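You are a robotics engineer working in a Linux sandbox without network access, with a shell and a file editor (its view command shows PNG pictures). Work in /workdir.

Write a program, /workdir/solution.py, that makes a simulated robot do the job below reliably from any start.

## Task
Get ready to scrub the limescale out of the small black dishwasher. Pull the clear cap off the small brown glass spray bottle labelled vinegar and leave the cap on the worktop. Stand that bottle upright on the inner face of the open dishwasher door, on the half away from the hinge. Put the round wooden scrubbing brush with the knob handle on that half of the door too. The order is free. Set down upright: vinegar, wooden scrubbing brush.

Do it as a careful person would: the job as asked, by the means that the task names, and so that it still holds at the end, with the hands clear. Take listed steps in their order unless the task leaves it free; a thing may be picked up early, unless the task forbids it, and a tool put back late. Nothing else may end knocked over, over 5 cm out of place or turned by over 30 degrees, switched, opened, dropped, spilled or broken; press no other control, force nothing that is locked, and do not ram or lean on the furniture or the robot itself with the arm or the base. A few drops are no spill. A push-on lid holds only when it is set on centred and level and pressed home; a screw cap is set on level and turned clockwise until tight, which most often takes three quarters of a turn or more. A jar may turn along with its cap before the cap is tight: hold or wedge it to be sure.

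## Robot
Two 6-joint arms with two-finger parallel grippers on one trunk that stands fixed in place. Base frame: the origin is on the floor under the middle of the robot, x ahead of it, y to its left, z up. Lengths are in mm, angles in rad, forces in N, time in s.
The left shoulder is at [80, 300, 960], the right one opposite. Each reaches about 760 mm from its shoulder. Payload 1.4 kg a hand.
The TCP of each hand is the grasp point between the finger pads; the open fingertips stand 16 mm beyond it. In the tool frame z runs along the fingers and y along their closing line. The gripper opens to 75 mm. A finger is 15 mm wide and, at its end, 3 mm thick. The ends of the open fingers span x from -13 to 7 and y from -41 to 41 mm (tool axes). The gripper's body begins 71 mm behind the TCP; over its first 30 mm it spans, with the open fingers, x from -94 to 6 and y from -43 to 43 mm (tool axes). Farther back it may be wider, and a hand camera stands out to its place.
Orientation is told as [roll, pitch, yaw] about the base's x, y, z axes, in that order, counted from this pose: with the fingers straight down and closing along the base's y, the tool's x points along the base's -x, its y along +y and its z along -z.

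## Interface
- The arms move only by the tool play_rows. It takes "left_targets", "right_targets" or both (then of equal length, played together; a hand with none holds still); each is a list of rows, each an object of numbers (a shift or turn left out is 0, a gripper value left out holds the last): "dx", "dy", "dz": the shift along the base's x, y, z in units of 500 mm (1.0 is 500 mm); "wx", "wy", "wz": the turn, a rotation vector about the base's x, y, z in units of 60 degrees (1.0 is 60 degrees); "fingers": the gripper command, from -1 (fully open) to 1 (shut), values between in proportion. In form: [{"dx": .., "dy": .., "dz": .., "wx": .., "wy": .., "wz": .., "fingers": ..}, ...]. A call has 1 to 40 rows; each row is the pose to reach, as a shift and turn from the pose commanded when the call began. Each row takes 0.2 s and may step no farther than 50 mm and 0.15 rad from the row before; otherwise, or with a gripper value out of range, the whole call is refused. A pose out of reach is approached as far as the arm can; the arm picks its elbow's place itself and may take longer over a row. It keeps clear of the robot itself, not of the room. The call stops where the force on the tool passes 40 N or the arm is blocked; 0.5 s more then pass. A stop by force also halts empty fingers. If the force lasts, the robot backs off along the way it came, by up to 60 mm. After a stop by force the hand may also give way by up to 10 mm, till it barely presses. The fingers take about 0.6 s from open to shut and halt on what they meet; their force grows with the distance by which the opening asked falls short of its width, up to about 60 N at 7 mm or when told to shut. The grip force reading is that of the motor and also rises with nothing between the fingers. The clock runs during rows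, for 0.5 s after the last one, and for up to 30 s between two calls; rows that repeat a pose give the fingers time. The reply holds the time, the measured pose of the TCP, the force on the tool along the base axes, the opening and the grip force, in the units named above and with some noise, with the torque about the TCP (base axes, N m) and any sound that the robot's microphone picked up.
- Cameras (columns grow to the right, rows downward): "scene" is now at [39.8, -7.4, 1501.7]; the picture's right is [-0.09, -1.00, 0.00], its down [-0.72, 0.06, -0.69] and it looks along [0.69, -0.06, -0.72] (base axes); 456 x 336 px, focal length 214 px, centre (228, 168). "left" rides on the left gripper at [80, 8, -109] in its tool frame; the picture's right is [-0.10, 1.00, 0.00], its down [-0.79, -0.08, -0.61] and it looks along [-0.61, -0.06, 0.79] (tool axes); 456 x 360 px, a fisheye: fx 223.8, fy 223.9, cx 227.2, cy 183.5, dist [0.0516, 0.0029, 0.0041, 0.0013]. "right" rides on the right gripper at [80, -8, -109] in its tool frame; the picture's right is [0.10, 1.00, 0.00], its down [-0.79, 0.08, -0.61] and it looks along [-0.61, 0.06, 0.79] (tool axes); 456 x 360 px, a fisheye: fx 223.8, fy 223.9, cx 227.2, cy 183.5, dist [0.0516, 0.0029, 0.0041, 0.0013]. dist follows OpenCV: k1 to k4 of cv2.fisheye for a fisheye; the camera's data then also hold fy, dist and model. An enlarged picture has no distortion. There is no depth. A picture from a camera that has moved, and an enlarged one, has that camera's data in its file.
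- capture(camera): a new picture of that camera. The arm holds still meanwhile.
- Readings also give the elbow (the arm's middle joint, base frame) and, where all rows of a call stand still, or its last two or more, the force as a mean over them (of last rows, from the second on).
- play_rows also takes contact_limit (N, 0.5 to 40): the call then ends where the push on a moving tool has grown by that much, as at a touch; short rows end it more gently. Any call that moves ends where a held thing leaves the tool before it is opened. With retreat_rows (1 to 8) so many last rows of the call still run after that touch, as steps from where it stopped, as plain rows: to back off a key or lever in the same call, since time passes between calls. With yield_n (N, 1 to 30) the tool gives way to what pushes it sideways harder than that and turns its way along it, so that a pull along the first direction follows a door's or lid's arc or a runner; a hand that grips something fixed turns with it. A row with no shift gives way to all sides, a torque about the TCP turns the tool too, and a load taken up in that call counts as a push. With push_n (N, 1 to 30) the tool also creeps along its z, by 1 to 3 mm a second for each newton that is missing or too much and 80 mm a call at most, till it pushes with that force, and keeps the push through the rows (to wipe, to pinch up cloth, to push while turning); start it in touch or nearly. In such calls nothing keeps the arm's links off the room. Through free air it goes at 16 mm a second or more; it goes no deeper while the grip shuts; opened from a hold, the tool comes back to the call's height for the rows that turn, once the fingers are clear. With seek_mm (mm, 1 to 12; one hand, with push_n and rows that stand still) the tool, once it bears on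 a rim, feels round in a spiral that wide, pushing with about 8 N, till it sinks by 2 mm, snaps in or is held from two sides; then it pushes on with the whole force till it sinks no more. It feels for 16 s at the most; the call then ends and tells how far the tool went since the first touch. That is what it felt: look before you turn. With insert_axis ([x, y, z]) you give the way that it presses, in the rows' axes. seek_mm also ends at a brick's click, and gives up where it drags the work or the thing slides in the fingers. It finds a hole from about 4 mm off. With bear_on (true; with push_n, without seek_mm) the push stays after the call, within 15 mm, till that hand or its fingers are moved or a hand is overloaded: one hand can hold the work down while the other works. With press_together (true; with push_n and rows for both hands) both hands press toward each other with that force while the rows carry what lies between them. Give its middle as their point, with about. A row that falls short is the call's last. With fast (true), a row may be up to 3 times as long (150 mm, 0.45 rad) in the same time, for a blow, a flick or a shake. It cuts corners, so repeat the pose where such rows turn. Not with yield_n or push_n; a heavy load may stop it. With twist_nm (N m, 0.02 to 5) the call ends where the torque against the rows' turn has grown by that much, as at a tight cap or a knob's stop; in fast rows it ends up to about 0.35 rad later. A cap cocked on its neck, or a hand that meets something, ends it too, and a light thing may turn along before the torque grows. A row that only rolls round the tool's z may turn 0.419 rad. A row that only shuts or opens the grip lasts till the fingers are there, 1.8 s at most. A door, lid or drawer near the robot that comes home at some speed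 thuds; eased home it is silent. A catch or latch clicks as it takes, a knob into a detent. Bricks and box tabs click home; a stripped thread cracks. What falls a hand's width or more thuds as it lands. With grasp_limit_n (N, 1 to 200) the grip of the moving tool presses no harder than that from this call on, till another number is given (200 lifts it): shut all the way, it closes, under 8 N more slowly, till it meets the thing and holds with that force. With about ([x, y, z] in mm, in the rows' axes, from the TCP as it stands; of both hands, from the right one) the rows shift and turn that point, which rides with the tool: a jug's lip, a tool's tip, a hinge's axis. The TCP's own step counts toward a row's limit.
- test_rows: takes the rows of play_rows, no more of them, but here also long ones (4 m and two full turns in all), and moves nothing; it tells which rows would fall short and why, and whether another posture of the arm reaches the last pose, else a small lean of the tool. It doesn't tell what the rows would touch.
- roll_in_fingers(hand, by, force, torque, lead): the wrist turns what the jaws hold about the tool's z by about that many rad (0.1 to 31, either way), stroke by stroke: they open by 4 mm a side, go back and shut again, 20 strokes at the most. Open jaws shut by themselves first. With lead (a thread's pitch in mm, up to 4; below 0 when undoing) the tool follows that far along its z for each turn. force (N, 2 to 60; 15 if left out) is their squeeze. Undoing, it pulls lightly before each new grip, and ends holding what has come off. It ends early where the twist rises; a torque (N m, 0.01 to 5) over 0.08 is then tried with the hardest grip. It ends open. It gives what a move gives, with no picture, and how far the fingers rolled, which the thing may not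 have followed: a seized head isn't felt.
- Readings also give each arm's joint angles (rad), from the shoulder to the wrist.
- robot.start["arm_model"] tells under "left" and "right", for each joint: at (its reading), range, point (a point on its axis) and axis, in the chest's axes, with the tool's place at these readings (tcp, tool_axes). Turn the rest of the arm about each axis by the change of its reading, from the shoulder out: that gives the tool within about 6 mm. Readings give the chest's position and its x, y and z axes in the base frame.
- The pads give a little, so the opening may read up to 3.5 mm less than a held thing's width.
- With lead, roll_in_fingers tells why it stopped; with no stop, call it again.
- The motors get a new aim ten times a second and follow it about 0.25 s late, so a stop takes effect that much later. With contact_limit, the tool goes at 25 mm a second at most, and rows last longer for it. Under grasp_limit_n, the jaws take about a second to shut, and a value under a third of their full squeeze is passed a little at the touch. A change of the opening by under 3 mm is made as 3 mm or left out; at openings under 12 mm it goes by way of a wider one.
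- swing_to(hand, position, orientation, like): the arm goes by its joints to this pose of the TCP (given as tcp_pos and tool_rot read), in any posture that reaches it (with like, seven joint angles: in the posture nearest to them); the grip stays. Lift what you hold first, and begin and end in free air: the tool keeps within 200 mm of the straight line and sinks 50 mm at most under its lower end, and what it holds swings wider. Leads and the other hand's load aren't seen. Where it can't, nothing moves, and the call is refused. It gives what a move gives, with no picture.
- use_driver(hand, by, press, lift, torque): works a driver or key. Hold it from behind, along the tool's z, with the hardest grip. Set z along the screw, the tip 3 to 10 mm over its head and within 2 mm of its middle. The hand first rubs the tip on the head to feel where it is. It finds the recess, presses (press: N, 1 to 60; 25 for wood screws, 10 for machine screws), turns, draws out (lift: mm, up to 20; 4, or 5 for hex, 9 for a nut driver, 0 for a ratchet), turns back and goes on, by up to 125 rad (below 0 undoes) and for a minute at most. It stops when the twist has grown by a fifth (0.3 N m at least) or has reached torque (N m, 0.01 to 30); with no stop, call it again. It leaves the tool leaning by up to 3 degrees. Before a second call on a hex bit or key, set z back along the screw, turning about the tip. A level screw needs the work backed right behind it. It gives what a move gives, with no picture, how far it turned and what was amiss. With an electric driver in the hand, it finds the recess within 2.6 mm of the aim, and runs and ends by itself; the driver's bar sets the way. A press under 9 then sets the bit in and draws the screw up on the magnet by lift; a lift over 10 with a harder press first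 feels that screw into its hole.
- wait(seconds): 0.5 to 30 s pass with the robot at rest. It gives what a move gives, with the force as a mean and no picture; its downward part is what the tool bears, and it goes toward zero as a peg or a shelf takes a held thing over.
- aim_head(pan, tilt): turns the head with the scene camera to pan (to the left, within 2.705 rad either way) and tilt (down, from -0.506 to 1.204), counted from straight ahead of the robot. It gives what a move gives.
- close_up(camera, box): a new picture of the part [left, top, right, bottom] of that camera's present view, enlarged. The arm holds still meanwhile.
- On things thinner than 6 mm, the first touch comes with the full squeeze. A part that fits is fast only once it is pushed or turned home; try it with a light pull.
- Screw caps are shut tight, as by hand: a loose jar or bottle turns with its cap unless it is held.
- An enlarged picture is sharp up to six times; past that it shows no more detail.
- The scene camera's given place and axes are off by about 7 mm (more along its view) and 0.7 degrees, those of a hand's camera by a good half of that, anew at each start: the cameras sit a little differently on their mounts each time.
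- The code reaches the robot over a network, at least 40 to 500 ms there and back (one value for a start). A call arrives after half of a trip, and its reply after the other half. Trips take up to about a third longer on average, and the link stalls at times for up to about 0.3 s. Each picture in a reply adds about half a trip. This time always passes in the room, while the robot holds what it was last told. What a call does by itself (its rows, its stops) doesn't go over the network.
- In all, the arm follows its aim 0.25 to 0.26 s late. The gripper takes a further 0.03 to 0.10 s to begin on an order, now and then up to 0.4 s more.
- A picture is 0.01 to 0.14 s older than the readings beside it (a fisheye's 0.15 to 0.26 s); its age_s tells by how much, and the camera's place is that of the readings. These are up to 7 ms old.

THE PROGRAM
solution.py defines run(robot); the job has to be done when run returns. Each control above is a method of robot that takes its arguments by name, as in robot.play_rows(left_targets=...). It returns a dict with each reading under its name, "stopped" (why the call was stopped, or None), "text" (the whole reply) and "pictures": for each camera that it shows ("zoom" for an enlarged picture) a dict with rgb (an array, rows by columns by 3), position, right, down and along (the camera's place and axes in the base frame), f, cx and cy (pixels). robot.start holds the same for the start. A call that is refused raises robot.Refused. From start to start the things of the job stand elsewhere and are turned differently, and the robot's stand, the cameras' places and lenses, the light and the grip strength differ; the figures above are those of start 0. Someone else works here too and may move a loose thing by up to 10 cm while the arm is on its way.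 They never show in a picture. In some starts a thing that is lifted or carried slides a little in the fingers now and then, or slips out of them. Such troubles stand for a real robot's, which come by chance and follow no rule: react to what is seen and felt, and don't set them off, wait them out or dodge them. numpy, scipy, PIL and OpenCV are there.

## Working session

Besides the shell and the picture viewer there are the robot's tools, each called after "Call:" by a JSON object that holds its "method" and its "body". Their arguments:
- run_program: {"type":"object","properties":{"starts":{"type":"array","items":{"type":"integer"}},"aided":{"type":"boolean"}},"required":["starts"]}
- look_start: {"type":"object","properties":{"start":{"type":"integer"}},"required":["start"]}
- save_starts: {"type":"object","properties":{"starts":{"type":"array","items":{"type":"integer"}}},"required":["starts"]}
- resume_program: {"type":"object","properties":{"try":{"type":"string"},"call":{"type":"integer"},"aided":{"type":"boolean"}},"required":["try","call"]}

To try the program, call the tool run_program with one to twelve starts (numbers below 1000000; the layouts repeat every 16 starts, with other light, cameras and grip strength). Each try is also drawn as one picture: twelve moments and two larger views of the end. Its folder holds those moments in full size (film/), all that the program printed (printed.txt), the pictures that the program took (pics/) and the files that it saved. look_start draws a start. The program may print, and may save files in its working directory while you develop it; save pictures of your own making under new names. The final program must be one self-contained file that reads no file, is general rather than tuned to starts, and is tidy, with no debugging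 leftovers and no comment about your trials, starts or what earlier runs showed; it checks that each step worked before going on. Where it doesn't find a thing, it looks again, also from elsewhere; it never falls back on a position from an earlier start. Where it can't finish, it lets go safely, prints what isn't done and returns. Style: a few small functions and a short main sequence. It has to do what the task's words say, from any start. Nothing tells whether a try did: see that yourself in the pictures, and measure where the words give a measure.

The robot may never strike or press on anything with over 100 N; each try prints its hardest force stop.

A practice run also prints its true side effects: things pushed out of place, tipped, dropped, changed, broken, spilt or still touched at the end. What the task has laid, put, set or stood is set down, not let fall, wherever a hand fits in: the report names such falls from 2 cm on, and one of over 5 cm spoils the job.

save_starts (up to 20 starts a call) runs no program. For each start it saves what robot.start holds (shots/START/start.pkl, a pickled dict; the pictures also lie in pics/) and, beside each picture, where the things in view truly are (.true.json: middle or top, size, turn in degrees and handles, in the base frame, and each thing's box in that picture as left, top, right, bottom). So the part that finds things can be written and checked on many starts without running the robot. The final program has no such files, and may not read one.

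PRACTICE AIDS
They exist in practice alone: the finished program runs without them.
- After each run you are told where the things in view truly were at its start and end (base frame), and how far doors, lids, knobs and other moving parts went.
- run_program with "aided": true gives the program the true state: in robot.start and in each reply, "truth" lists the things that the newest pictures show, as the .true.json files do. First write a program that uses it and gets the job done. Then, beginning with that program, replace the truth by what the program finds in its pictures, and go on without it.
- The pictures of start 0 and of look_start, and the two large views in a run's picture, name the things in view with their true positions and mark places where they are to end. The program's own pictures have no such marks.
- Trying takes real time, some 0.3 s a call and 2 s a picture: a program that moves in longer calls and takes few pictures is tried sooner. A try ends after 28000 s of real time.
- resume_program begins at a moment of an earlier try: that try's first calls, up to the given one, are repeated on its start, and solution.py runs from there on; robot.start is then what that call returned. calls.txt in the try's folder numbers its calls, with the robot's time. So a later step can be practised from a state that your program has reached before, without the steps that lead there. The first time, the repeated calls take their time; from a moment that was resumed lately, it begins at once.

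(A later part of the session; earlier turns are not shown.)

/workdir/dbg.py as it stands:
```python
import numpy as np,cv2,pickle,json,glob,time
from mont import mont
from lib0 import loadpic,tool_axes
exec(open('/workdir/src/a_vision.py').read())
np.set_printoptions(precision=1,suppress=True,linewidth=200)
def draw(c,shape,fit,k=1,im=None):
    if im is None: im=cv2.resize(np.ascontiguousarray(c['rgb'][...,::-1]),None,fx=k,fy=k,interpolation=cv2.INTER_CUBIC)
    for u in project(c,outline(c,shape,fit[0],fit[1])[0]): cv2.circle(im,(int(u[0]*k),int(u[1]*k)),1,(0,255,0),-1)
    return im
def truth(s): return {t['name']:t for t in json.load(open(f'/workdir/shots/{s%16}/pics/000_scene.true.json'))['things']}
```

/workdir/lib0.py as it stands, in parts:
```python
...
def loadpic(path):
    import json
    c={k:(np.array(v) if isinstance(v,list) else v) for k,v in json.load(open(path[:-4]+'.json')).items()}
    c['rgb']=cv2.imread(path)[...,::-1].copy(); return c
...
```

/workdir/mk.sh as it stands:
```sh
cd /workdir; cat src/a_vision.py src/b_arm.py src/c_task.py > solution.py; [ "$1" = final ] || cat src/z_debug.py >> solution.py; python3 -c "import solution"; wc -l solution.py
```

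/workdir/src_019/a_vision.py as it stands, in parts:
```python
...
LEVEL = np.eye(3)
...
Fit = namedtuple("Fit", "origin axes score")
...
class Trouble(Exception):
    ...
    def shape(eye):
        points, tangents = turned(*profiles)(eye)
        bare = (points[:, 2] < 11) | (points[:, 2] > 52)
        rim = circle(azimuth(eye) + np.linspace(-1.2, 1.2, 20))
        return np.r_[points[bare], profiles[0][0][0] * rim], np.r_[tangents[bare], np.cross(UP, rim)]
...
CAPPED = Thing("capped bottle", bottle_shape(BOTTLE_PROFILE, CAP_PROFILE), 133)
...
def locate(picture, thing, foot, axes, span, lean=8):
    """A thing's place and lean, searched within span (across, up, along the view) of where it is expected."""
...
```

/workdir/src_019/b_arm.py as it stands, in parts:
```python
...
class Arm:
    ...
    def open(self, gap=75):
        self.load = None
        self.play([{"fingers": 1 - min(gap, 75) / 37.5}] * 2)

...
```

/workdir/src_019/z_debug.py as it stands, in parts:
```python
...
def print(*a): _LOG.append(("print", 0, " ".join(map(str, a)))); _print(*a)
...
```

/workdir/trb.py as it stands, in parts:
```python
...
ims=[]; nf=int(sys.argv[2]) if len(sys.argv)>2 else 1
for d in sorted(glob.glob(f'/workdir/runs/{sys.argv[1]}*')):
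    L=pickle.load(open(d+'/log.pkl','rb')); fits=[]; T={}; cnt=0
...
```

Call:
{"method": "run_program", "body": {"starts": [1600,1601,1602,1603,1604,1605,1606,1607,1608,1609]}}

```text
start 1600: the program ran to its end; ended at 240 s after 177 calls; force stops 0; side effects: none; picture: runs/019_start1600/film.png
truly, at the start (base frame, mm): vinegar mister middle [757.0, -175.0, 915.0], turned -176.0 degrees; open dishwasher door top [555.0, 201.0, 1008.0], turned 0.0 degrees; wooden scrubbing brush middle [600.0, -200.0, 907.0], turned 0.0 degrees; dishwasher door middle [631.0, 200.0, 987.0], turned to 89.0 degrees (shut 0.0, open 89.0); vinegar mister cap middle [757.0, -175.0, 978.0], turned -176.0 degrees
truly, at the end (base frame, mm): vinegar mister middle [545.0, 258.0, 1063.0], turned -10.0 degrees; open dishwasher door top [555.0, 201.0, 1008.0], turned 0.0 degrees; wooden scrubbing brush middle [548.0, 139.0, 1055.0], turned 32.0 degrees; vinegar mister button middle [546.0, 258.0, 1129.0], slid to -0.0 (shut 0.0, open 4.0); potted plant middle [374.0, 859.0, 1185.0], turned 0.0 degrees; vinegar mister cap middle [606.0, -203.0, 874.0], turned 167.0 degrees
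truly, parts that move: dishwasher door turns from 0 (shut) to 89 (open) degrees: 89 at the start, 89 to 89 on the way, 89 at the end; vinegar mister button slides from 0 (shut) to 4 (open) mm: -0 at the start, -0 to -0 on the way, -0 at the end; start key slides from 0 (shut) to 2 (open) mm: -0 at the start, -0 to -0 on the way, -0 at the end; power key slides from 0 (shut) to 2 (open) mm: -0 at the start, -0 to -0 on the way, -0 at the end; top kitchen unit drawer slides from 0 (shut) to 655 (open) mm: 0 at the start, 0 to 0 on the way, 0 at the end; second kitchen unit drawer slides from 0 (shut) to 655 (open) mm: 0 at the start, 0 to 0 on the way, 0 at the end; sign slider slides from 0 (shut) to 58 (open) mm: 0 at the start, 0 to 0 on the way, 0 at the end; tub light button slides from 0 (shut) to 2 (open) mm: -0 at the start, -0 to -0 on the way, -0 at the end

start 1601: the program ran to its end; ended at 287 s after 169 calls; force stops 0; side effects: none; picture: runs/019_start1601/film.png
truly, at the start (base frame, mm): vinegar mister middle [651.0, -243.0, 915.0], turned 86.0 degrees; open dishwasher door top [555.0, 251.0, 1008.0], turned 0.0 degrees; wooden scrubbing brush middle [600.0, -150.0, 907.0], turned 0.0 degrees; vinegar mister cap middle [651.0, -243.0, 978.0], turned 86.0 degrees; vinegar mister button middle [651.0, -243.0, 981.0], slid to -0.0 (shut 0.0, open 4.0); dishwasher door middle [631.0, 250.0, 987.0], turned to 89.0 degrees (shut 0.0, open 89.0)
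truly, at the end (base frame, mm): vinegar mister middle [543.0, 310.0, 1064.0], turned -99.0 degrees; open dishwasher door top [555.0, 251.0, 1008.0], turned 0.0 degrees; wooden scrubbing brush middle [551.0, 182.0, 1055.0], turned 31.0 degrees; vinegar mister button middle [545.0, 310.0, 1129.0], slid to -0.0 (shut 0.0, open 4.0); dishwasher door middle [631.0, 251.0, 987.0], turned to 89.0 degrees (shut 0.0, open 89.0); potted plant middle [374.0, 909.0, 1185.0], turned 0.0 degrees; vinegar mister cap middle [608.0, -154.0, 874.0], turned 94.0 degrees
truly, parts that move: vinegar mister button slides from 0 (shut) to 4 (open) mm: -0 at the start, -0 to -0 on the way, -0 at the end; dishwasher door turns from 0 (shut) to 89 (open) degrees: 89 at the start, 89 to 89 on the way, 89 at the end; top kitchen unit drawer slides from 0 (shut) to 655 (open) mm: 0 at the start, 0 to 0 on the way, 0 at the end; start key slides from 0 (shut) to 2 (open) mm: -0 at the start, -0 to -0 on the way, -0 at the end; power key slides from 0 (shut) to 2 (open) mm: -0 at the start, -0 to -0 on the way, -0 at the end; second kitchen unit drawer slides from 0 (shut) to 655 (open) mm: 0 at the start, 0 to 0 on the way, 0 at the end; sign slider slides from 0 (shut) to 58 (open) mm: 0 at the start, 0 to 0 on the way, 0 at the end; tub light button slides from 0 (shut) to 2 (open) mm: -0 at the start, -0 to -0 on the way, -0 at the end

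start 1602: the program ran to its end; ended at 333 s after 204 calls; force stops 0; side effects: none; picture: runs/019_start1602/film.png
truly, at the start (base frame, mm): vinegar mister middle [681.0, -214.0, 915.0], turned -37.0 degrees; open dishwasher door top [555.0, 201.0, 1008.0], turned 0.0 degrees; wooden scrubbing brush middle [600.0, -200.0, 907.0], turned 0.0 degrees; vinegar mister cap middle [681.0, -214.0, 978.0], turned -37.0 degrees; start key middle [533.0, 97.0, 966.0], slid to -0.0 (shut 0.0, open 2.0); dishwasher door middle [631.0, 200.0, 987.0], turned to 89.0 degrees (shut 0.0, open 89.0)
truly, at the end (base frame, mm): vinegar mister middle [535.0, 260.0, 1064.0], turned 137.0 degrees; open dishwasher door top [555.0, 201.0, 1008.0], turned 0.0 degrees; wooden scrubbing brush middle [545.0, 139.0, 1055.0], turned 34.0 degrees; vinegar mister button middle [536.0, 260.0, 1130.0], slid to -0.0 (shut 0.0, open 4.0); potted plant middle [374.0, 859.0, 1185.0], turned 0.0 degrees
truly, parts that move: start key slides from 0 (shut) to 2 (open) mm: -0 at the start, -0 to -0 on the way, -0 at the end; dishwasher door turns from 0 (shut) to 89 (open) degrees: 89 at the start, 89 to 89 on the way, 89 at the end; vinegar mister button slides from 0 (shut) to 4 (open) mm: -0 at the start, -0 to -0 on the way, -0 at the end; power key slides from 0 (shut) to 2 (open) mm: -0 at the start, -0 to -0 on the way, -0 at the end; top kitchen unit drawer slides from 0 (shut) to 655 (open) mm: 0 at the start, 0 to 0 on the way, 0 at the end; pepper jar clip turns from 0 (shut) to 80 (open) degrees: -0 at the start, -0 to -0 on the way, -0 at the end; water tank slides from 0 (shut) to 200 (open) mm: 0 at the start, 0 to 0 on the way, 0 at the end; sign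 slider slides from 0 (shut) to 58 (open) mm: 0 at the start, 0 to 0 on the way, 0 at the end
Trouble: the brush is not where the right hand expected it

start 1603: the program ran to its end; ended at 338 s after 193 calls; force stops 0; side effects: none; picture: runs/019_start1603/film.png
truly, at the start (base frame, mm): vinegar mister middle [657.0, -323.0, 915.0], turned 118.0 degrees; open dishwasher door top [605.0, 151.0, 1008.0], turned 0.0 degrees; wooden scrubbing brush middle [650.0, -250.0, 907.0], turned 0.0 degrees; vinegar mister cap middle [657.0, -323.0, 978.0], turned 118.0 degrees; vinegar mister button middle [657.0, -323.0, 981.0], slid to -0.0 (shut 0.0, open 4.0); dishwasher door middle [681.0, 150.0, 987.0], turned to 89.0 degrees (shut 0.0, open 89.0)
truly, at the end (base frame, mm): vinegar mister middle [589.0, 210.0, 1064.0], turned -60.0 degrees; open dishwasher door top [605.0, 151.0, 1008.0], turned 0.0 degrees; wooden scrubbing brush middle [595.0, 80.0, 1055.0], turned 38.0 degrees; potted plant middle [424.0, 809.0, 1185.0], turned 0.0 degrees; vinegar mister cap middle [656.0, -323.0, 874.0], turned 113.0 degrees; vinegar mister button middle [590.0, 210.0, 1129.0], slid to -0.0 (shut 0.0, open 4.0)
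truly, parts that move: vinegar mister button slides from 0 (shut) to 4 (open) mm: -0 at the start, -0 to -0 on the way, -0 at the end; dishwasher door turns from 0 (shut) to 89 (open) degrees: 89 at the start, 89 to 89 on the way, 89 at the end; start key slides from 0 (shut) to 2 (open) mm: -0 at the start, -0 to -0 on the way, -0 at the end; power key slides from 0 (shut) to 2 (open) mm: -0 at the start, -0 to -0 on the way, -0 at the end; top kitchen unit drawer slides from 0 (shut) to 655 (open) mm: 0 at the start, 0 to 0 on the way, 0 at the end; second kitchen unit drawer slides from 0 (shut) to 655 (open) mm: 0 at the start, 0 to 0 on the way, 0 at the end; sign slider slides from 0 (shut) to 58 (open) mm: 0 at the start, 0 to 0 on the way, 0 at the end; tub light button slides from 0 (shut) to 2 (open) mm: -0 at the start, -0 to -0 on the way, -0 at the end
Trouble: the brush is not where the right hand expected it

start 1604: the program ran to its end; ended at 270 s after 186 calls; force stops 0; side effects: none; picture: runs/019_start1604/film.png
truly, at the start (base frame, mm): vinegar mister middle [742.0, -309.0, 915.0], turned -51.0 degrees; open dishwasher door top [555.0, 201.0, 1008.0], turned 0.0 degrees; wooden scrubbing brush middle [600.0, -200.0, 907.0], turned 0.0 degrees; dishwasher door middle [631.0, 200.0, 987.0], turned to 89.0 degrees (shut 0.0, open 89.0); vinegar mister cap middle [742.0, -309.0, 978.0], turned -51.0 degrees; vinegar mister button middle [742.0, -309.0, 981.0], slid to -0.0 (shut 0.0, open 4.0)
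truly, at the end (base frame, mm): vinegar mister middle [540.0, 259.0, 1064.0], turned 133.0 degrees; open dishwasher door top [555.0, 201.0, 1008.0], turned 0.0 degrees; wooden scrubbing brush middle [542.0, 145.0, 1055.0], turned 33.0 degrees; vinegar mister button middle [541.0, 259.0, 1129.0], slid to -0.0 (shut 0.0, open 4.0); potted plant middle [374.0, 859.0, 1185.0], turned 0.0 degrees
truly, parts that move: dishwasher door turns from 0 (shut) to 89 (open) degrees: 89 at the start, 89 to 89 on the way, 89 at the end; vinegar mister button slides from 0 (shut) to 4 (open) mm: -0 at the start, -0 to -0 on the way, -0 at the end; start key slides from 0 (shut) to 2 (open) mm: -0 at the start, -0 to -0 on the way, -0 at the end; power key slides from 0 (shut) to 2 (open) mm: -0 at the start, -0 to -0 on the way, -0 at the end; top kitchen unit drawer slides from 0 (shut) to 655 (open) mm: 0 at the start, 0 to 0 on the way, 0 at the end; second kitchen unit drawer slides from 0 (shut) to 655 (open) mm: 0 at the start, 0 to 0 on the way, 0 at the end; sign slider slides from 0 (shut) to 58 (open) mm: 0 at the start, 0 to 0 on the way, 0 at the end; tub light button slides from 0 (shut) to 2 (open) mm: -0 at the start, -0 to -0 on the way, -0 at the end

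start 1605: the program ran to its end; ended at 263 s after 179 calls; force stops 0; side effects: none; picture: runs/019_start1605/film.png
truly, at the start (base frame, mm): vinegar mister middle [654.0, -128.0, 915.0], turned -27.0 degrees; open dishwasher door top [555.0, 201.0, 1008.0], turned 0.0 degrees; wooden scrubbing brush middle [600.0, -200.0, 907.0], turned 0.0 degrees; vinegar mister cap middle [654.0, -128.0, 978.0], turned -27.0 degrees; vinegar mister button middle [654.0, -128.0, 981.0], slid to -0.0 (shut 0.0, open 4.0); dishwasher door middle [631.0, 200.0, 987.0], turned to 89.0 degrees (shut 0.0, open 89.0)
truly, at the end (base frame, mm): vinegar mister middle [538.0, 258.0, 1064.0], turned 138.0 degrees; open dishwasher door top [555.0, 201.0, 1008.0], turned 0.0 degrees; wooden scrubbing brush middle [542.0, 134.0, 1055.0], turned 33.0 degrees; vinegar mister button middle [539.0, 258.0, 1130.0], slid to -0.0 (shut 0.0, open 4.0); potted plant middle [374.0, 859.0, 1185.0], turned 0.0 degrees; vinegar mister cap middle [609.0, -201.0, 874.0], turned -32.0 degrees
truly, parts that move: vinegar mister button slides from 0 (shut) to 4 (open) mm: -0 at the start, -0 to -0 on the way, -0 at the end; dishwasher door turns from 0 (shut) to 89 (open) degrees: 89 at the start, 89 to 89 on the way, 89 at the end; top kitchen unit drawer slides from 0 (shut) to 655 (open) mm: 0 at the start, 0 to 0 on the way, 0 at the end; start key slides from 0 (shut) to 2 (open) mm: -0 at the start, -0 to -0 on the way, -0 at the end; power key slides from 0 (shut) to 2 (open) mm: -0 at the start, -0 to -0 on the way, -0 at the end; second kitchen unit drawer slides from 0 (shut) to 655 (open) mm: 0 at the start, 0 to 0 on the way, 0 at the end; sign slider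 slides from 0 (shut) to 58 (open) mm: 0 at the start, 0 to 0 on the way, 0 at the end; tub light button slides from 0 (shut) to 2 (open) mm: -0 at the start, -0 to -0 on the way, -0 at the end

start 1606: the program ran to its end; ended at 254 s after 184 calls; force stops 0; side effects: none; picture: runs/019_start1606/film.png
truly, at the start (base frame, mm): vinegar mister middle [664.0, -227.0, 915.0], turned -86.0 degrees; open dishwasher door top [555.0, 201.0, 1008.0], turned 0.0 degrees; wooden scrubbing brush middle [600.0, -200.0, 907.0], turned 0.0 degrees; vinegar mister cap middle [664.0, -227.0, 978.0], turned -86.0 degrees; vinegar mister button middle [664.0, -227.0, 981.0], slid to -0.0 (shut 0.0, open 4.0); dishwasher door middle [631.0, 200.0, 987.0], turned to 89.0 degrees (shut 0.0, open 89.0)
truly, at the end (base frame, mm): vinegar mister middle [542.0, 258.0, 1064.0], turned 81.0 degrees; open dishwasher door top [555.0, 201.0, 1008.0], turned 0.0 degrees; wooden scrubbing brush middle [547.0, 128.0, 1055.0], turned 34.0 degrees; vinegar mister button middle [543.0, 258.0, 1129.0], slid to -0.0 (shut 0.0, open 4.0); potted plant middle [374.0, 859.0, 1185.0], turned 0.0 degrees
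truly, parts that move: vinegar mister button slides from 0 (shut) to 4 (open) mm: -0 at the start, -0 to -0 on the way, -0 at the end; dishwasher door turns from 0 (shut) to 89 (open) degrees: 89 at the start, 89 to 89 on the way, 89 at the end; top kitchen unit drawer slides from 0 (shut) to 655 (open) mm: 0 at the start, 0 to 0 on the way, 0 at the end; start key slides from 0 (shut) to 2 (open) mm: -0 at the start, -0 to -0 on the way, -0 at the end; power key slides from 0 (shut) to 2 (open) mm: -0 at the start, -0 to -0 on the way, -0 at the end; pepper jar clip turns from 0 (shut) to 80 (open) degrees: -0 at the start, -0 to -0 on the way, -0 at the end; water tank slides from 0 (shut) to 200 (open) mm: 0 at the start, 0 to 0 on the way, 0 at the end; tub light button slides from 0 (shut) to 2 (open) mm: -0 at the start, -0 to -0 on the way, -0 at the end
Trouble: the brush is not where the right hand expected it

start 1607: the program ran to its end; ended at 256 s after 199 calls; force stops 0; side effects: none; picture: runs/019_start1607/film.png
truly, at the start (base frame, mm): vinegar mister middle [626.0, -129.0, 915.0], turned 115.0 degrees; open dishwasher door top [505.0, 201.0, 1008.0], turned 0.0 degrees; wooden scrubbing brush middle [550.0, -200.0, 907.0], turned 0.0 degrees; vinegar mister cap middle [626.0, -129.0, 978.0], turned 115.0 degrees; vinegar mister button middle [626.0, -129.0, 981.0], slid to -0.0 (shut 0.0, open 4.0); dishwasher door middle [581.0, 200.0, 987.0], turned to 89.0 degrees (shut 0.0, open 89.0); herbs jar clip middle [762.0, 416.0, 787.0], turned to -0.0 degrees (shut 0.0, open 80.0); turmeric jar clip middle [766.0, 493.0, 787.0], turned to -0.0 degrees (shut 0.0, open 80.0); chilli jar clip middle [769.0, 303.0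, 787.0], turned to -0.0 degrees (shut 0.0, open 80.0); top kitchen unit drawer middle [773.0, -375.0, 733.0], slid to 0.0 (shut 0.0, open 655.0); herbs jar lid middle [800.0, 429.0, 809.0], turned to -0.0 degrees (shut 0.0, open 150.0); chilli jar lid middle [800.0, 329.0, 809.0], turned to -0.0 degrees (shut 0.0, open 150.0); herbs jar middle [796.0, 428.0, 766.0], turned -70.0 degrees; turmeric jar lid middle [801.0, 513.0, 809.0], turned to -0.0 degrees (shut 0.0, open 150.0); chilli jar middle [796.0, 327.0, 766.0], turned -50.0 degrees; pepper jar clip middle [768.0, 209.0, 787.0], turned to -0.0 degrees (shut 0.0, open 80.0)
truly, at the end (base frame, mm): vinegar mister middle [501.0, 269.0, 1063.0], turned -82.0 degrees; open dishwasher door top [505.0, 201.0, 1008.0], turned 0.0 degrees; wooden scrubbing brush middle [493.0, 148.0, 1055.0], turned 34.0 degrees; vinegar mister button middle [502.0, 269.0, 1129.0], slid to -0.0 (shut 0.0, open 4.0); potted plant middle [324.0, 859.0, 1185.0], turned 0.0 degrees; vinegar mister cap middle [561.0, -198.0, 874.0], turned 132.0 degrees; dishwasher door middle [581.0, 201.0, 987.0], turned to 89.0 degrees (shut 0.0, open 89.0)
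truly, parts that move: vinegar mister button slides from 0 (shut) to 4 (open) mm: -0 at the start, -0 to -0 on the way, -0 at the end; dishwasher door turns from 0 (shut) to 89 (open) degrees: 89 at the start, 89 to 89 on the way, 89 at the end; herbs jar clip turns from 0 (shut) to 80 (open) degrees: -0 at the start, -0 to -0 on the way, -0 at the end; turmeric jar clip turns from 0 (shut) to 80 (open) degrees: -0 at the start, -0 to -0 on the way, -0 at the end; chilli jar clip turns from 0 (shut) to 80 (open) degrees: -0 at the start, -0 to -0 on the way, -0 at the end; top kitchen unit drawer slides from 0 (shut) to 655 (open) mm: 0 at the start, 0 to 0 on the way, 0 at the end; herbs jar lid turns from 0 (shut) to 150 (open) degrees: -0 at the start, -0 to -0 on the way, -0 at the end; chilli jar lid turns from 0 (shut) to 150 (open) degrees: -0 at the start, -0 to -0 on the way, -0 at the end

start 1608: the program ran to its end; ended at 295 s after 197 calls; force stops 0; side effects: none; picture: runs/019_start1608/film.png
truly, at the start (base frame, mm): vinegar mister middle [618.0, -141.0, 915.0], turned -117.0 degrees; open dishwasher door top [455.0, 301.0, 1008.0], turned 0.0 degrees; wooden scrubbing brush middle [500.0, -100.0, 907.0], turned 0.0 degrees; vinegar mister cap middle [618.0, -141.0, 978.0], turned -117.0 degrees; vinegar mister button middle [618.0, -141.0, 981.0], slid to -0.0 (shut 0.0, open 4.0); dishwasher door middle [531.0, 300.0, 987.0], turned to 89.0 degrees (shut 0.0, open 89.0); top kitchen unit drawer middle [723.0, -275.0, 733.0], slid to 0.0 (shut 0.0, open 655.0); spray arm middle [745.0, -420.0, 868.0], turned 84.0 degrees; second kitchen unit drawer middle [723.0, -275.0, 600.0], slid to 0.0 (shut 0.0, open 655.0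); nail brush middle [815.0, -430.0, 877.0], turned 88.0 degrees
truly, at the end (base frame, mm): vinegar mister middle [439.0, 358.0, 1064.0], turned 48.0 degrees; open dishwasher door top [455.0, 301.0, 1008.0], turned 0.0 degrees; wooden scrubbing brush middle [447.0, 233.0, 1055.0], turned 29.0 degrees; vinegar mister button middle [440.0, 358.0, 1130.0], slid to -0.0 (shut 0.0, open 4.0); dishwasher door middle [531.0, 301.0, 987.0], turned to 89.0 degrees (shut 0.0, open 89.0); spray arm middle [745.0, -420.0, 868.0], turned 84.0 degrees; sponge middle [730.0, -620.0, 876.0]
truly, parts that move: vinegar mister button slides from 0 (shut) to 4 (open) mm: -0 at the start, -0 to -0 on the way, -0 at the end; dishwasher door turns from 0 (shut) to 89 (open) degrees: 89 at the start, 89 to 89 on the way, 89 at the end; top kitchen unit drawer slides from 0 (shut) to 655 (open) mm: 0 at the start, 0 to 0 on the way, 0 at the end; second kitchen unit drawer slides from 0 (shut) to 655 (open) mm: 0 at the start, 0 to 0 on the way, 0 at the end; start key slides from 0 (shut) to 2 (open) mm: -0 at the start, -0 to -0 on the way, -0 at the end; power key slides from 0 (shut) to 2 (open) mm: -0 at the start, -0 to -0 on the way, -0 at the end; sign slider slides from 0 (shut) to 58 (open) mm: 0 at the start, 0 to 0 on the way, 0 at the end; tub light button slides from 0 (shut) to 2 (open) mm: -0 at the start, -0 to -0 on the way, -0 at the end

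start 1609: the program ran to its end; ended at 277 s after 187 calls; force stops 0; side effects: none; picture: runs/019_start1609/film.png
truly, at the start (base frame, mm): vinegar mister middle [630.0, -84.0, 915.0], turned -161.0 degrees; open dishwasher door top [555.0, 251.0, 1008.0], turned 0.0 degrees; wooden scrubbing brush middle [600.0, -150.0, 907.0], turned 0.0 degrees; vinegar mister cap middle [630.0, -84.0, 978.0], turned -161.0 degrees; vinegar mister button middle [630.0, -84.0, 981.0], slid to -0.0 (shut 0.0, open 4.0); dishwasher door middle [631.0, 250.0, 987.0], turned to 89.0 degrees (shut 0.0, open 89.0)
truly, at the end (base frame, mm): vinegar mister middle [538.0, 309.0, 1064.0], turned -3.0 degrees; open dishwasher door top [555.0, 251.0, 1008.0], turned 0.0 degrees; wooden scrubbing brush middle [555.0, 191.0, 1055.0], turned 24.0 degrees; vinegar mister button middle [539.0, 309.0, 1130.0], slid to -0.0 (shut 0.0, open 4.0); potted plant middle [374.0, 909.0, 1185.0], turned 0.0 degrees; dishwasher door middle [631.0, 251.0, 987.0], turned to 89.0 degrees (shut 0.0, open 89.0)
truly, parts that move: vinegar mister button slides from 0 (shut) to 4 (open) mm: -0 at the start, -0 to -0 on the way, -0 at the end; dishwasher door turns from 0 (shut) to 89 (open) degrees: 89 at the start, 89 to 89 on the way, 89 at the end; top kitchen unit drawer slides from 0 (shut) to 655 (open) mm: 0 at the start, 0 to 0 on the way, 0 at the end; start key slides from 0 (shut) to 2 (open) mm: -0 at the start, -0 to -0 on the way, -0 at the end; power key slides from 0 (shut) to 2 (open) mm: -0 at the start, -0 to -0 on the way, -0 at the end; second kitchen unit drawer slides from 0 (shut) to 655 (open) mm: 0 at the start, 0 to 0 on the way, 0 at the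 end; sign slider slides from 0 (shut) to 58 (open) mm: 0 at the start, 0 to 0 on the way, 0 at the end; tub light button slides from 0 (shut) to 2 (open) mm: -0 at the start, -0 to -0 on the way, -0 at the end
```

```bash
cd /workdir && cat > ends.py <<'E'
import glob,sys,cv2,json,numpy as np
cols=[]
for d in sorted(glob.glob(f'runs/{sys.argv[1]}*')):
    z=sorted(glob.glob(d+'/pics/*zoom*.png'))[-3:]
    z.sort(key=lambda f:json.load(open(f[:-4]+'.json'))['along'][1])
    t=[]
    for f,k in((z[0],.3),(z[2],.5)):
        im=cv2.imread(f); h,w=im.shape[:2]; r=int(h*k); x=w//2+(int(h*.15) if k==.5 else 0)
        t.append(cv2.resize(im[h//2-r:h//2+r,x-r:x+r],(140,140),interpolation=cv2.INTER_AREA))
    c=np.vstack(t); cv2.putText(c,d[-4:],(2,14),0,.5,(0,0,255),1); cols.append(c)
cv2.imwrite('tmp/ends.png',np.hstack(cols))
E
python3 ends.py 019
```

```text
(no output)
```

View /workdir/tmp/ends.png

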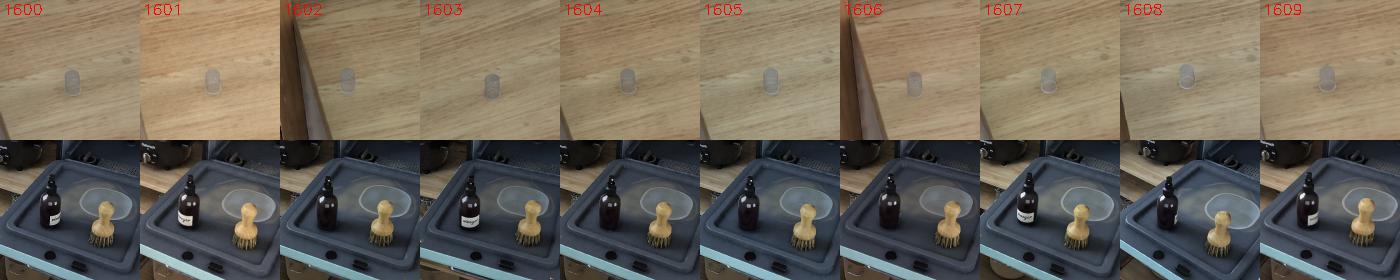

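Call:
{"method": "run_program", "body": {"starts": [1610,1611,1612,1613,1614,1615]}}

```text
start 1610: the program ran to its end; ended at 268 s after 179 calls; force stops 0; side effects: none; picture: runs/020_start1610/film.png
truly, at the start (base frame, mm): vinegar mister middle [756.0, -61.0, 915.0], turned -134.0 degrees; open dishwasher door top [455.0, 301.0, 1008.0], turned 0.0 degrees; wooden scrubbing brush middle [500.0, -100.0, 907.0], turned 0.0 degrees; dishwasher door middle [531.0, 300.0, 987.0], turned to 89.0 degrees (shut 0.0, open 89.0); top kitchen unit drawer middle [723.0, -275.0, 733.0], slid to 0.0 (shut 0.0, open 655.0); spray arm middle [745.0, -420.0, 868.0], turned 84.0 degrees; second kitchen unit drawer middle [723.0, -275.0, 600.0], slid to 0.0 (shut 0.0, open 655.0); nail brush middle [815.0, -430.0, 877.0], turned 88.0 degrees; vinegar mister cap middle [756.0, -61.0, 978.0], turned -134.0 degrees; vinegar mister button middle [756.0, -61.0, 981.0], slid to -0.0 (shut 0.0, open 4.0)
truly, at the end (base frame, mm): vinegar mister middle [444.0, 354.0, 1064.0], turned 27.0 degrees; open dishwasher door top [455.0, 301.0, 1008.0], turned 0.0 degrees; wooden scrubbing brush middle [439.0, 238.0, 1055.0], turned 31.0 degrees; vinegar mister button middle [445.0, 354.0, 1129.0], slid to -0.0 (shut 0.0, open 4.0); dishwasher door middle [531.0, 301.0, 987.0], turned to 89.0 degrees (shut 0.0, open 89.0); spray arm middle [745.0, -420.0, 868.0], turned 84.0 degrees; sponge middle [730.0, -620.0, 876.0]
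truly, parts that move: dishwasher door turns from 0 (shut) to 89 (open) degrees: 89 at the start, 89 to 89 on the way, 89 at the end; top kitchen unit drawer slides from 0 (shut) to 655 (open) mm: 0 at the start, 0 to 0 on the way, 0 at the end; second kitchen unit drawer slides from 0 (shut) to 655 (open) mm: 0 at the start, 0 to 0 on the way, 0 at the end; vinegar mister button slides from 0 (shut) to 4 (open) mm: -0 at the start, -0 to -0 on the way, -0 at the end; start key slides from 0 (shut) to 2 (open) mm: -0 at the start, -0 to -0 on the way, -0 at the end; power key slides from 0 (shut) to 2 (open) mm: -0 at the start, -0 to -0 on the way, -0 at the end; sign slider slides from 0 (shut) to 58 (open) mm: 0 at the start, 0 to 0 on the way, 0 at the end; tub light button slides from 0 (shut) to 2 (open) mm: -0 at the start, -0 to -0 on the way, -0 at the end

start 1611: the program ran to its end; ended at 271 s after 181 calls; force stops 0; side effects: none; picture: runs/020_start1611/film.png
truly, at the start (base frame, mm): vinegar mister middle [549.0, -177.0, 915.0], turned -2.0 degrees; open dishwasher door top [455.0, 301.0, 1008.0], turned 0.0 degrees; wooden scrubbing brush middle [500.0, -100.0, 907.0], turned 0.0 degrees; vinegar mister cap middle [549.0, -177.0, 978.0], turned -2.0 degrees; vinegar mister button middle [549.0, -177.0, 981.0], slid to -0.0 (shut 0.0, open 4.0); dishwasher door middle [531.0, 300.0, 987.0], turned to 89.0 degrees (shut 0.0, open 89.0); top kitchen unit drawer middle [723.0, -275.0, 733.0], slid to 0.0 (shut 0.0, open 655.0); spray arm middle [745.0, -420.0, 868.0], turned 84.0 degrees; second kitchen unit drawer middle [723.0, -275.0, 600.0], slid to 0.0 (shut 0.0, open 655.0); nail brush middle [815.0, -430.0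, 877.0], turned 88.0 degrees
truly, at the end (base frame, mm): vinegar mister middle [424.0, 358.0, 1064.0], turned 167.0 degrees; open dishwasher door top [455.0, 301.0, 1008.0], turned 0.0 degrees; wooden scrubbing brush middle [448.0, 236.0, 1055.0], turned 30.0 degrees; vinegar mister button middle [425.0, 358.0, 1130.0], slid to -0.0 (shut 0.0, open 4.0); dishwasher door middle [531.0, 301.0, 987.0], turned to 89.0 degrees (shut 0.0, open 89.0); spray arm middle [745.0, -420.0, 868.0], turned 84.0 degrees; sponge middle [730.0, -620.0, 876.0]
truly, parts that move: vinegar mister button slides from 0 (shut) to 4 (open) mm: -0 at the start, -0 to -0 on the way, -0 at the end; dishwasher door turns from 0 (shut) to 89 (open) degrees: 89 at the start, 89 to 89 on the way, 89 at the end; top kitchen unit drawer slides from 0 (shut) to 655 (open) mm: 0 at the start, 0 to 0 on the way, 0 at the end; second kitchen unit drawer slides from 0 (shut) to 655 (open) mm: 0 at the start, 0 to 0 on the way, 0 at the end; start key slides from 0 (shut) to 2 (open) mm: -0 at the start, -0 to -0 on the way, -0 at the end; power key slides from 0 (shut) to 2 (open) mm: -0 at the start, -0 to -0 on the way, -0 at the end; sign slider slides from 0 (shut) to 58 (open) mm: 0 at the start, 0 to 0 on the way, 0 at the end; tub light button slides from 0 (shut) to 2 (open) mm: -0 at the start, -0 to -0 on the way, -0 at the end

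start 1612: the program ran to its end; ended at 315 s after 214 calls; force stops 0; side effects: none; picture: runs/020_start1612/film.png
truly, at the start (base frame, mm): vinegar mister middle [758.0, -261.0, 915.0], turned -136.0 degrees; open dishwasher door top [555.0, 201.0, 1008.0], turned 0.0 degrees; wooden scrubbing brush middle [600.0, -200.0, 907.0], turned 0.0 degrees; dishwasher door middle [631.0, 200.0, 987.0], turned to 89.0 degrees (shut 0.0, open 89.0)
truly, at the end (base frame, mm): vinegar mister middle [539.0, 245.0, 1064.0], turned 43.0 degrees; open dishwasher door top [555.0, 201.0, 1008.0], turned 0.0 degrees; wooden scrubbing brush middle [541.0, 127.0, 1055.0], turned 33.0 degrees; vinegar mister button middle [540.0, 245.0, 1129.0], slid to -0.0 (shut 0.0, open 4.0); potted plant middle [374.0, 859.0, 1185.0], turned 0.0 degrees; vinegar mister cap middle [608.0, -201.0, 874.0], turned -125.0 degrees
truly, parts that move: dishwasher door turns from 0 (shut) to 89 (open) degrees: 89 at the start, 89 to 89 on the way, 89 at the end; vinegar mister button slides from 0 (shut) to 4 (open) mm: -0 at the start, -0 to -0 on the way, -0 at the end; start key slides from 0 (shut) to 2 (open) mm: -0 at the start, -0 to -0 on the way, -0 at the end; power key slides from 0 (shut) to 2 (open) mm: -0 at the start, -0 to -0 on the way, -0 at the end; top kitchen unit drawer slides from 0 (shut) to 655 (open) mm: 0 at the start, 0 to 0 on the way, 0 at the end; second kitchen unit drawer slides from 0 (shut) to 655 (open) mm: 0 at the start, 0 to 0 on the way, 0 at the end; sign slider slides from 0 (shut) to 58 (open) mm: 0 at the start, 0 to 0 on the way, 0 at the end; tub light button slides from 0 (shut) to 2 (open) mm: -0 at the start, -0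 to -0 on the way, -0 at the end
Trouble: the capped bottle is not where the left hand expected it

start 1613: the program ran to its end; ended at 562 s after 489 calls; force stops 0; side effects: none; picture: runs/020_start1613/film.png
truly, at the start (base frame, mm): vinegar mister middle [567.0, -274.0, 915.0], turned 101.0 degrees; open dishwasher door top [506.0, 201.0, 1008.0], turned 0.0 degrees; wooden scrubbing brush middle [550.0, -200.0, 907.0], turned 0.0 degrees; dishwasher door middle [581.0, 201.0, 987.0], turned to 89.0 degrees (shut 0.0, open 89.0); herbs jar clip middle [762.0, 416.0, 787.0], turned to -0.0 degrees (shut 0.0, open 80.0); turmeric jar clip middle [766.0, 493.0, 787.0], turned to -0.0 degrees (shut 0.0, open 80.0); top kitchen unit drawer middle [773.0, -375.0, 733.0], slid to 0.0 (shut 0.0, open 655.0); chilli jar clip middle [769.0, 303.0, 787.0], turned to -0.0 degrees (shut 0.0, open 80.0); herbs jar lid middle [800.0, 429.0, 809.0], turned to -0.0 degrees (shut 0.0, open 150.0); chilli jar lid middle [800.0, 329.0, 809.0], turned to -0.0 degrees (shut 0.0, open 150.0); herbs jar middle [796.0, 428.0, 766.0], turned -70.0 degrees; turmeric jar lid middle [801.0, 513.0, 809.0], turned to -0.0 degrees (shut 0.0, open 150.0); chilli jar middle [796.0, 327.0, 766.0], turned -50.0 degrees; pepper jar clip middle [768.0, 209.0, 787.0], turned to -0.0 degrees (shut 0.0, open 80.0); turmeric jar middle [797.0, 511.0, 766.0], turned -60.0 degrees
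truly, at the end (base frame, mm): vinegar mister middle [487.0, 263.0, 1064.0], turned -83.0 degrees; open dishwasher door top [506.0, 201.0, 1008.0], turned 0.0 degrees; wooden scrubbing brush middle [493.0, 137.0, 1055.0], turned 49.0 degrees; vinegar mister cap middle [488.0, 263.0, 1126.0], turned -83.0 degrees; vinegar mister button middle [488.0, 263.0, 1130.0], slid to -0.0 (shut 0.0, open 4.0); potted plant middle [324.0, 859.0, 1185.0], turned 0.0 degrees; dishwasher door middle [581.0, 201.0, 987.0], turned to 89.0 degrees (shut 0.0, open 89.0)
truly, parts that move: dishwasher door turns from 0 (shut) to 89 (open) degrees: 89 at the start, 89 to 89 on the way, 89 at the end; herbs jar clip turns from 0 (shut) to 80 (open) degrees: -0 at the start, -0 to -0 on the way, -0 at the end; turmeric jar clip turns from 0 (shut) to 80 (open) degrees: -0 at the start, -0 to -0 on the way, -0 at the end; top kitchen unit drawer slides from 0 (shut) to 655 (open) mm: 0 at the start, 0 to 0 on the way, 0 at the end; chilli jar clip turns from 0 (shut) to 80 (open) degrees: -0 at the start, -0 to -0 on the way, -0 at the end; herbs jar lid turns from 0 (shut) to 150 (open) degrees: -0 at the start, -0 to -0 on the way, -0 at the end; chilli jar lid turns from 0 (shut) to 150 (open) degrees: -0 at the start, -0 to -0 on the way, -0 at the end; turmeric jar lid turns from 0 (shut) to 150 (open) degrees: -0 at the start, -0 to -0 on the way, -0 at the end
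Trouble: the right hand does not come to rest at the capped bottle
Trouble: the right hand does not come to rest at the capped bottle
Trouble: the right hand does not come to rest at the capped bottle
Trouble: the right hand does not come to rest at the capped bottle
Trouble: the right hand does not come to rest at the capped bottle
Trouble: the right hand does not come to rest at the capped bottle
Trouble: the right hand does not come to rest at the capped bottle
Not done: the vinegar bottle upright on the outer half of the door
Not done: the cap pulled off and left on the worktop

start 1614: the program ran to its end; ended at 250 s after 160 calls; force stops 0; side effects: mister tipped; mister was dropped, not set down; picture: runs/020_start1614/film.png
truly, at the start (base frame, mm): vinegar mister middle [669.0, -316.0, 915.0], turned 23.0 degrees; open dishwasher door top [555.0, 151.0, 1008.0], turned 0.0 degrees; wooden scrubbing brush middle [600.0, -250.0, 907.0], turned 0.0 degrees; vinegar mister cap middle [669.0, -316.0, 978.0], turned 23.0 degrees; vinegar mister button middle [669.0, -316.0, 981.0], slid to -0.0 (shut 0.0, open 4.0); dishwasher door middle [631.0, 150.0, 987.0], turned to 89.0 degrees (shut 0.0, open 89.0)
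truly, at the end (base frame, mm): vinegar mister middle [680.0, -403.0, 881.0], turned 13.0 degrees; open dishwasher door top [555.0, 151.0, 1008.0], turned 0.0 degrees; wooden scrubbing brush middle [541.0, 87.0, 1055.0], turned 25.0 degrees; potted plant middle [374.0, 809.0, 1185.0], turned 0.0 degrees; vinegar mister cap middle [694.0, -464.0, 880.0], turned 13.0 degrees; vinegar mister button middle [695.0, -467.0, 879.0], slid to -0.0 (shut 0.0, open 4.0)
truly, parts that move: vinegar mister button slides from 0 (shut) to 4 (open) mm: -0 at the start, -0 to -0 on the way, -0 at the end; dishwasher door turns from 0 (shut) to 89 (open) degrees: 89 at the start, 89 to 89 on the way, 89 at the end; start key slides from 0 (shut) to 2 (open) mm: -0 at the start, -0 to -0 on the way, -0 at the end; power key slides from 0 (shut) to 2 (open) mm: -0 at the start, -0 to -0 on the way, -0 at the end; top kitchen unit drawer slides from 0 (shut) to 655 (open) mm: 0 at the start, 0 to 0 on the way, 0 at the end; second kitchen unit drawer slides from 0 (shut) to 655 (open) mm: 0 at the start, 0 to 0 on the way, 0 at the end; sign slider slides from 0 (shut) to 58 (open) mm: 0 at the start, 0 to 0 on the way, 0 at the end; tub light button slides from 0 (shut) to 2 (open) mm: -0 at the start, -0 to -0 on the way, -0 at the end
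Trouble: the capped bottle slipped out of the right hand
Trouble: nothing that is still wanted is seen standing on the worktop
Trouble: nothing that is still wanted is seen standing on the worktop
Trouble: nothing that is still wanted is seen standing on the worktop
Trouble: nothing that is still wanted is seen standing on the worktop
Trouble: nothing that is still wanted is seen standing on the worktop
Trouble: nothing that is still wanted is seen standing on the worktop
Not done: the cap pulled off and left on the worktop
Not done: the vinegar bottle upright on the outer half of the door

start 1615: the program ran to its end; ended at 272 s after 174 calls; force stops 0; side effects: none; picture: runs/020_start1615/film.png
truly, at the start (base frame, mm): vinegar mister middle [620.0, -229.0, 915.0], turned -12.0 degrees; open dishwasher door top [555.0, 251.0, 1008.0], turned 0.0 degrees; wooden scrubbing brush middle [600.0, -150.0, 907.0], turned 0.0 degrees; vinegar mister cap middle [620.0, -229.0, 978.0], turned -12.0 degrees; vinegar mister button middle [620.0, -229.0, 981.0], slid to -0.0 (shut 0.0, open 4.0); dishwasher door middle [631.0, 250.0, 987.0], turned to 89.0 degrees (shut 0.0, open 89.0)
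truly, at the end (base frame, mm): vinegar mister middle [539.0, 309.0, 1064.0], turned 172.0 degrees; open dishwasher door top [555.0, 251.0, 1008.0], turned 0.0 degrees; wooden scrubbing brush middle [553.0, 191.0, 1055.0], turned 40.0 degrees; vinegar mister button middle [541.0, 309.0, 1129.0], slid to -0.0 (shut 0.0, open 4.0); dishwasher door middle [631.0, 251.0, 987.0], turned to 89.0 degrees (shut 0.0, open 89.0); potted plant middle [374.0, 909.0, 1185.0], turned 0.0 degrees
truly, parts that move: vinegar mister button slides from 0 (shut) to 4 (open) mm: -0 at the start, -0 to -0 on the way, -0 at the end; dishwasher door turns from 0 (shut) to 89 (open) degrees: 89 at the start, 89 to 89 on the way, 89 at the end; start key slides from 0 (shut) to 2 (open) mm: -0 at the start, -0 to -0 on the way, -0 at the end; power key slides from 0 (shut) to 2 (open) mm: -0 at the start, -0 to -0 on the way, -0 at the end; top kitchen unit drawer slides from 0 (shut) to 655 (open) mm: 0 at the start, 0 to 0 on the way, 0 at the end; second kitchen unit drawer slides from 0 (shut) to 655 (open) mm: 0 at the start, 0 to 0 on the way, 0 at the end; sign slider slides from 0 (shut) to 58 (open) mm: 0 at the start, 0 to 0 on the way, 0 at the end; tub light button slides from 0 (shut) to 2 (open) mm: -0 at the start, -0 to -0 on the way, -0 at the end
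```

```bash
cd /workdir && sh mk.sh
```

```text
718 solution.py
```

Call:
{"method": "run_program", "body": {"starts": [1613], "aided": true}}

```text
start 1613: the program ran to its end; ended at 279 s after 205 calls; force stops 0; side effects: none; picture: runs/021_start1613/film.png
truly, at the start (base frame, mm): vinegar mister middle [567.0, -274.0, 915.0], turned 101.0 degrees; open dishwasher door top [506.0, 201.0, 1008.0], turned 0.0 degrees; wooden scrubbing brush middle [550.0, -200.0, 907.0], turned 0.0 degrees; dishwasher door middle [581.0, 201.0, 987.0], turned to 89.0 degrees (shut 0.0, open 89.0); herbs jar clip middle [762.0, 416.0, 787.0], turned to -0.0 degrees (shut 0.0, open 80.0); turmeric jar clip middle [766.0, 493.0, 787.0], turned to -0.0 degrees (shut 0.0, open 80.0); top kitchen unit drawer middle [773.0, -375.0, 733.0], slid to 0.0 (shut 0.0, open 655.0); chilli jar clip middle [769.0, 303.0, 787.0], turned to -0.0 degrees (shut 0.0, open 80.0); herbs jar lid middle [800.0, 429.0, 809.0], turned to -0.0 degrees (shut 0.0, open 150.0); chilli jar lid middle [800.0, 329.0, 809.0], turned to -0.0 degrees (shut 0.0, open 150.0); herbs jar middle [796.0, 428.0, 766.0], turned -70.0 degrees; turmeric jar lid middle [801.0, 513.0, 809.0], turned to -0.0 degrees (shut 0.0, open 150.0); chilli jar middle [796.0, 327.0, 766.0], turned -50.0 degrees; pepper jar clip middle [768.0, 209.0, 787.0], turned to -0.0 degrees (shut 0.0, open 80.0); turmeric jar middle [797.0, 511.0, 766.0], turned -60.0 degrees
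truly, at the end (base frame, mm): vinegar mister middle [497.0, 264.0, 1063.0], turned -83.0 degrees; open dishwasher door top [506.0, 201.0, 1008.0], turned 0.0 degrees; wooden scrubbing brush middle [489.0, 145.0, 1055.0], turned 47.0 degrees; vinegar mister button middle [499.0, 264.0, 1129.0], slid to -0.0 (shut 0.0, open 4.0); potted plant middle [324.0, 859.0, 1185.0], turned 0.0 degrees; dishwasher door middle [581.0, 201.0, 987.0], turned to 89.0 degrees (shut 0.0, open 89.0)
truly, parts that move: dishwasher door turns from 0 (shut) to 89 (open) degrees: 89 at the start, 89 to 89 on the way, 89 at the end; herbs jar clip turns from 0 (shut) to 80 (open) degrees: -0 at the start, -0 to -0 on the way, -0 at the end; turmeric jar clip turns from 0 (shut) to 80 (open) degrees: -0 at the start, -0 to -0 on the way, -0 at the end; top kitchen unit drawer slides from 0 (shut) to 655 (open) mm: 0 at the start, 0 to 0 on the way, 0 at the end; chilli jar clip turns from 0 (shut) to 80 (open) degrees: -0 at the start, -0 to -0 on the way, -0 at the end; herbs jar lid turns from 0 (shut) to 150 (open) degrees: -0 at the start, -0 to -0 on the way, -0 at the end; chilli jar lid turns from 0 (shut) to 150 (open) degrees: -0 at the start, -0 to -0 on the way, -0 at the end; turmeric jar lid turns from 0 (shut) to 150 (open) degrees: -0 at the start, -0 to -0 on the way, -0 at the end
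```

```bash
cd /workdir && ls runs/020_start1613/pics/*.png | xargs -n1 basename | sed 's/.png//' | head -45 | tr '\n' ' '; echo; grep capture runs/020_start1613/calls.txt | awk '{print $1}' | head -36 | tr '\n' ' '; cat > tmp/q.py <<'E'
import sys; sys.path.insert(0,'.')
from dbg import *
fs=sorted(glob.glob('runs/020_start1613/pics/*.png'))
k=[i for i,f in enumerate(fs) if 'left' in f and i<45][-1]
ims=[]; fit=Fit(np.array([280,-15,1020.]),LEVEL,0)
for i,f in enumerate(fs[k:k+7]):
    c=loadpic(f[:-4]) if not f.endswith('x') else 0
    if i:
        fit=locate(c,CAPPED,fit.origin,fit.axes,(41,41,41) if i==1 else (20,20,20)); print(f[-13:],c['position'],fit.origin+fit.axes[:,2]*120,np.degrees(fit.axes[:2,2]),round(fit.score,2))
    im=draw(c,CAPPED.shape,fit) if i else c['rgb'][...,::-1]
    ims.append(np.ascontiguousarray(im[::-1,::-1][50:,135:325]))
cv2.imwrite('tmp/m.png',np.hstack(ims))
E
echo; grep -A6 "def loadpic" lib0.py | head -8; python3 tmp/q.py
```

```text
000_left 000_right 000_scene 006_right 012_left 015_scene 016_zoom 018_scene 019_zoom 024_scene 025_zoom 027_right 030_right 032_right 037_right 043_right 046_right 079_scene 080_zoom 082_scene 083_zoom 088_scene 089_zoom 091_right 095_right 098_right 103_right 110_right 116_left 120_left 122_left 126_left 130_left 134_left 142_right 145_right 155_right 165_right 175_right 187_right 194_right 198_right 209_right 218_right 229_right 
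5 10 12 15 20 23 25 27 31 35 37 64 67 72 75 78 80 85 90 95 98 100 104 107 111 118 121 130 139 148 159 165 169 179 188 198 
def loadpic(path):
    import json
    c={k:(np.array(v) if isinstance(v,list) else v) for k,v in json.load(open(path[:-4]+'.json')).items()}
    c['rgb']=cv2.imread(path)[...,::-1].copy(); return c
class Bot:
    def __init__(s,robot): s.r=robot; s.now=dict(robot.start); s.T={}; s.note(robot.start)
    def note(s,r):Traceback (most recent call last):
  File "/workdir/tmp/q.py", line 7, in <module>
    c=loadpic(f[:-4]) if not f.endswith('x') else 0
      ~~~~~~~^^^^^^^^
  File "/workdir/lib0.py", line 41, in loadpic
    c={k:(np.array(v) if isinstance(v,list) else v) for k,v in json.load(open(path[:-4]+'.json')).items()}
                                                                         ~~~~^^^^^^^^^^^^^^^^^^^
FileNotFoundError: [Errno 2] No such file or directory: 'runs/020_start1613/pics/134_.json'
```

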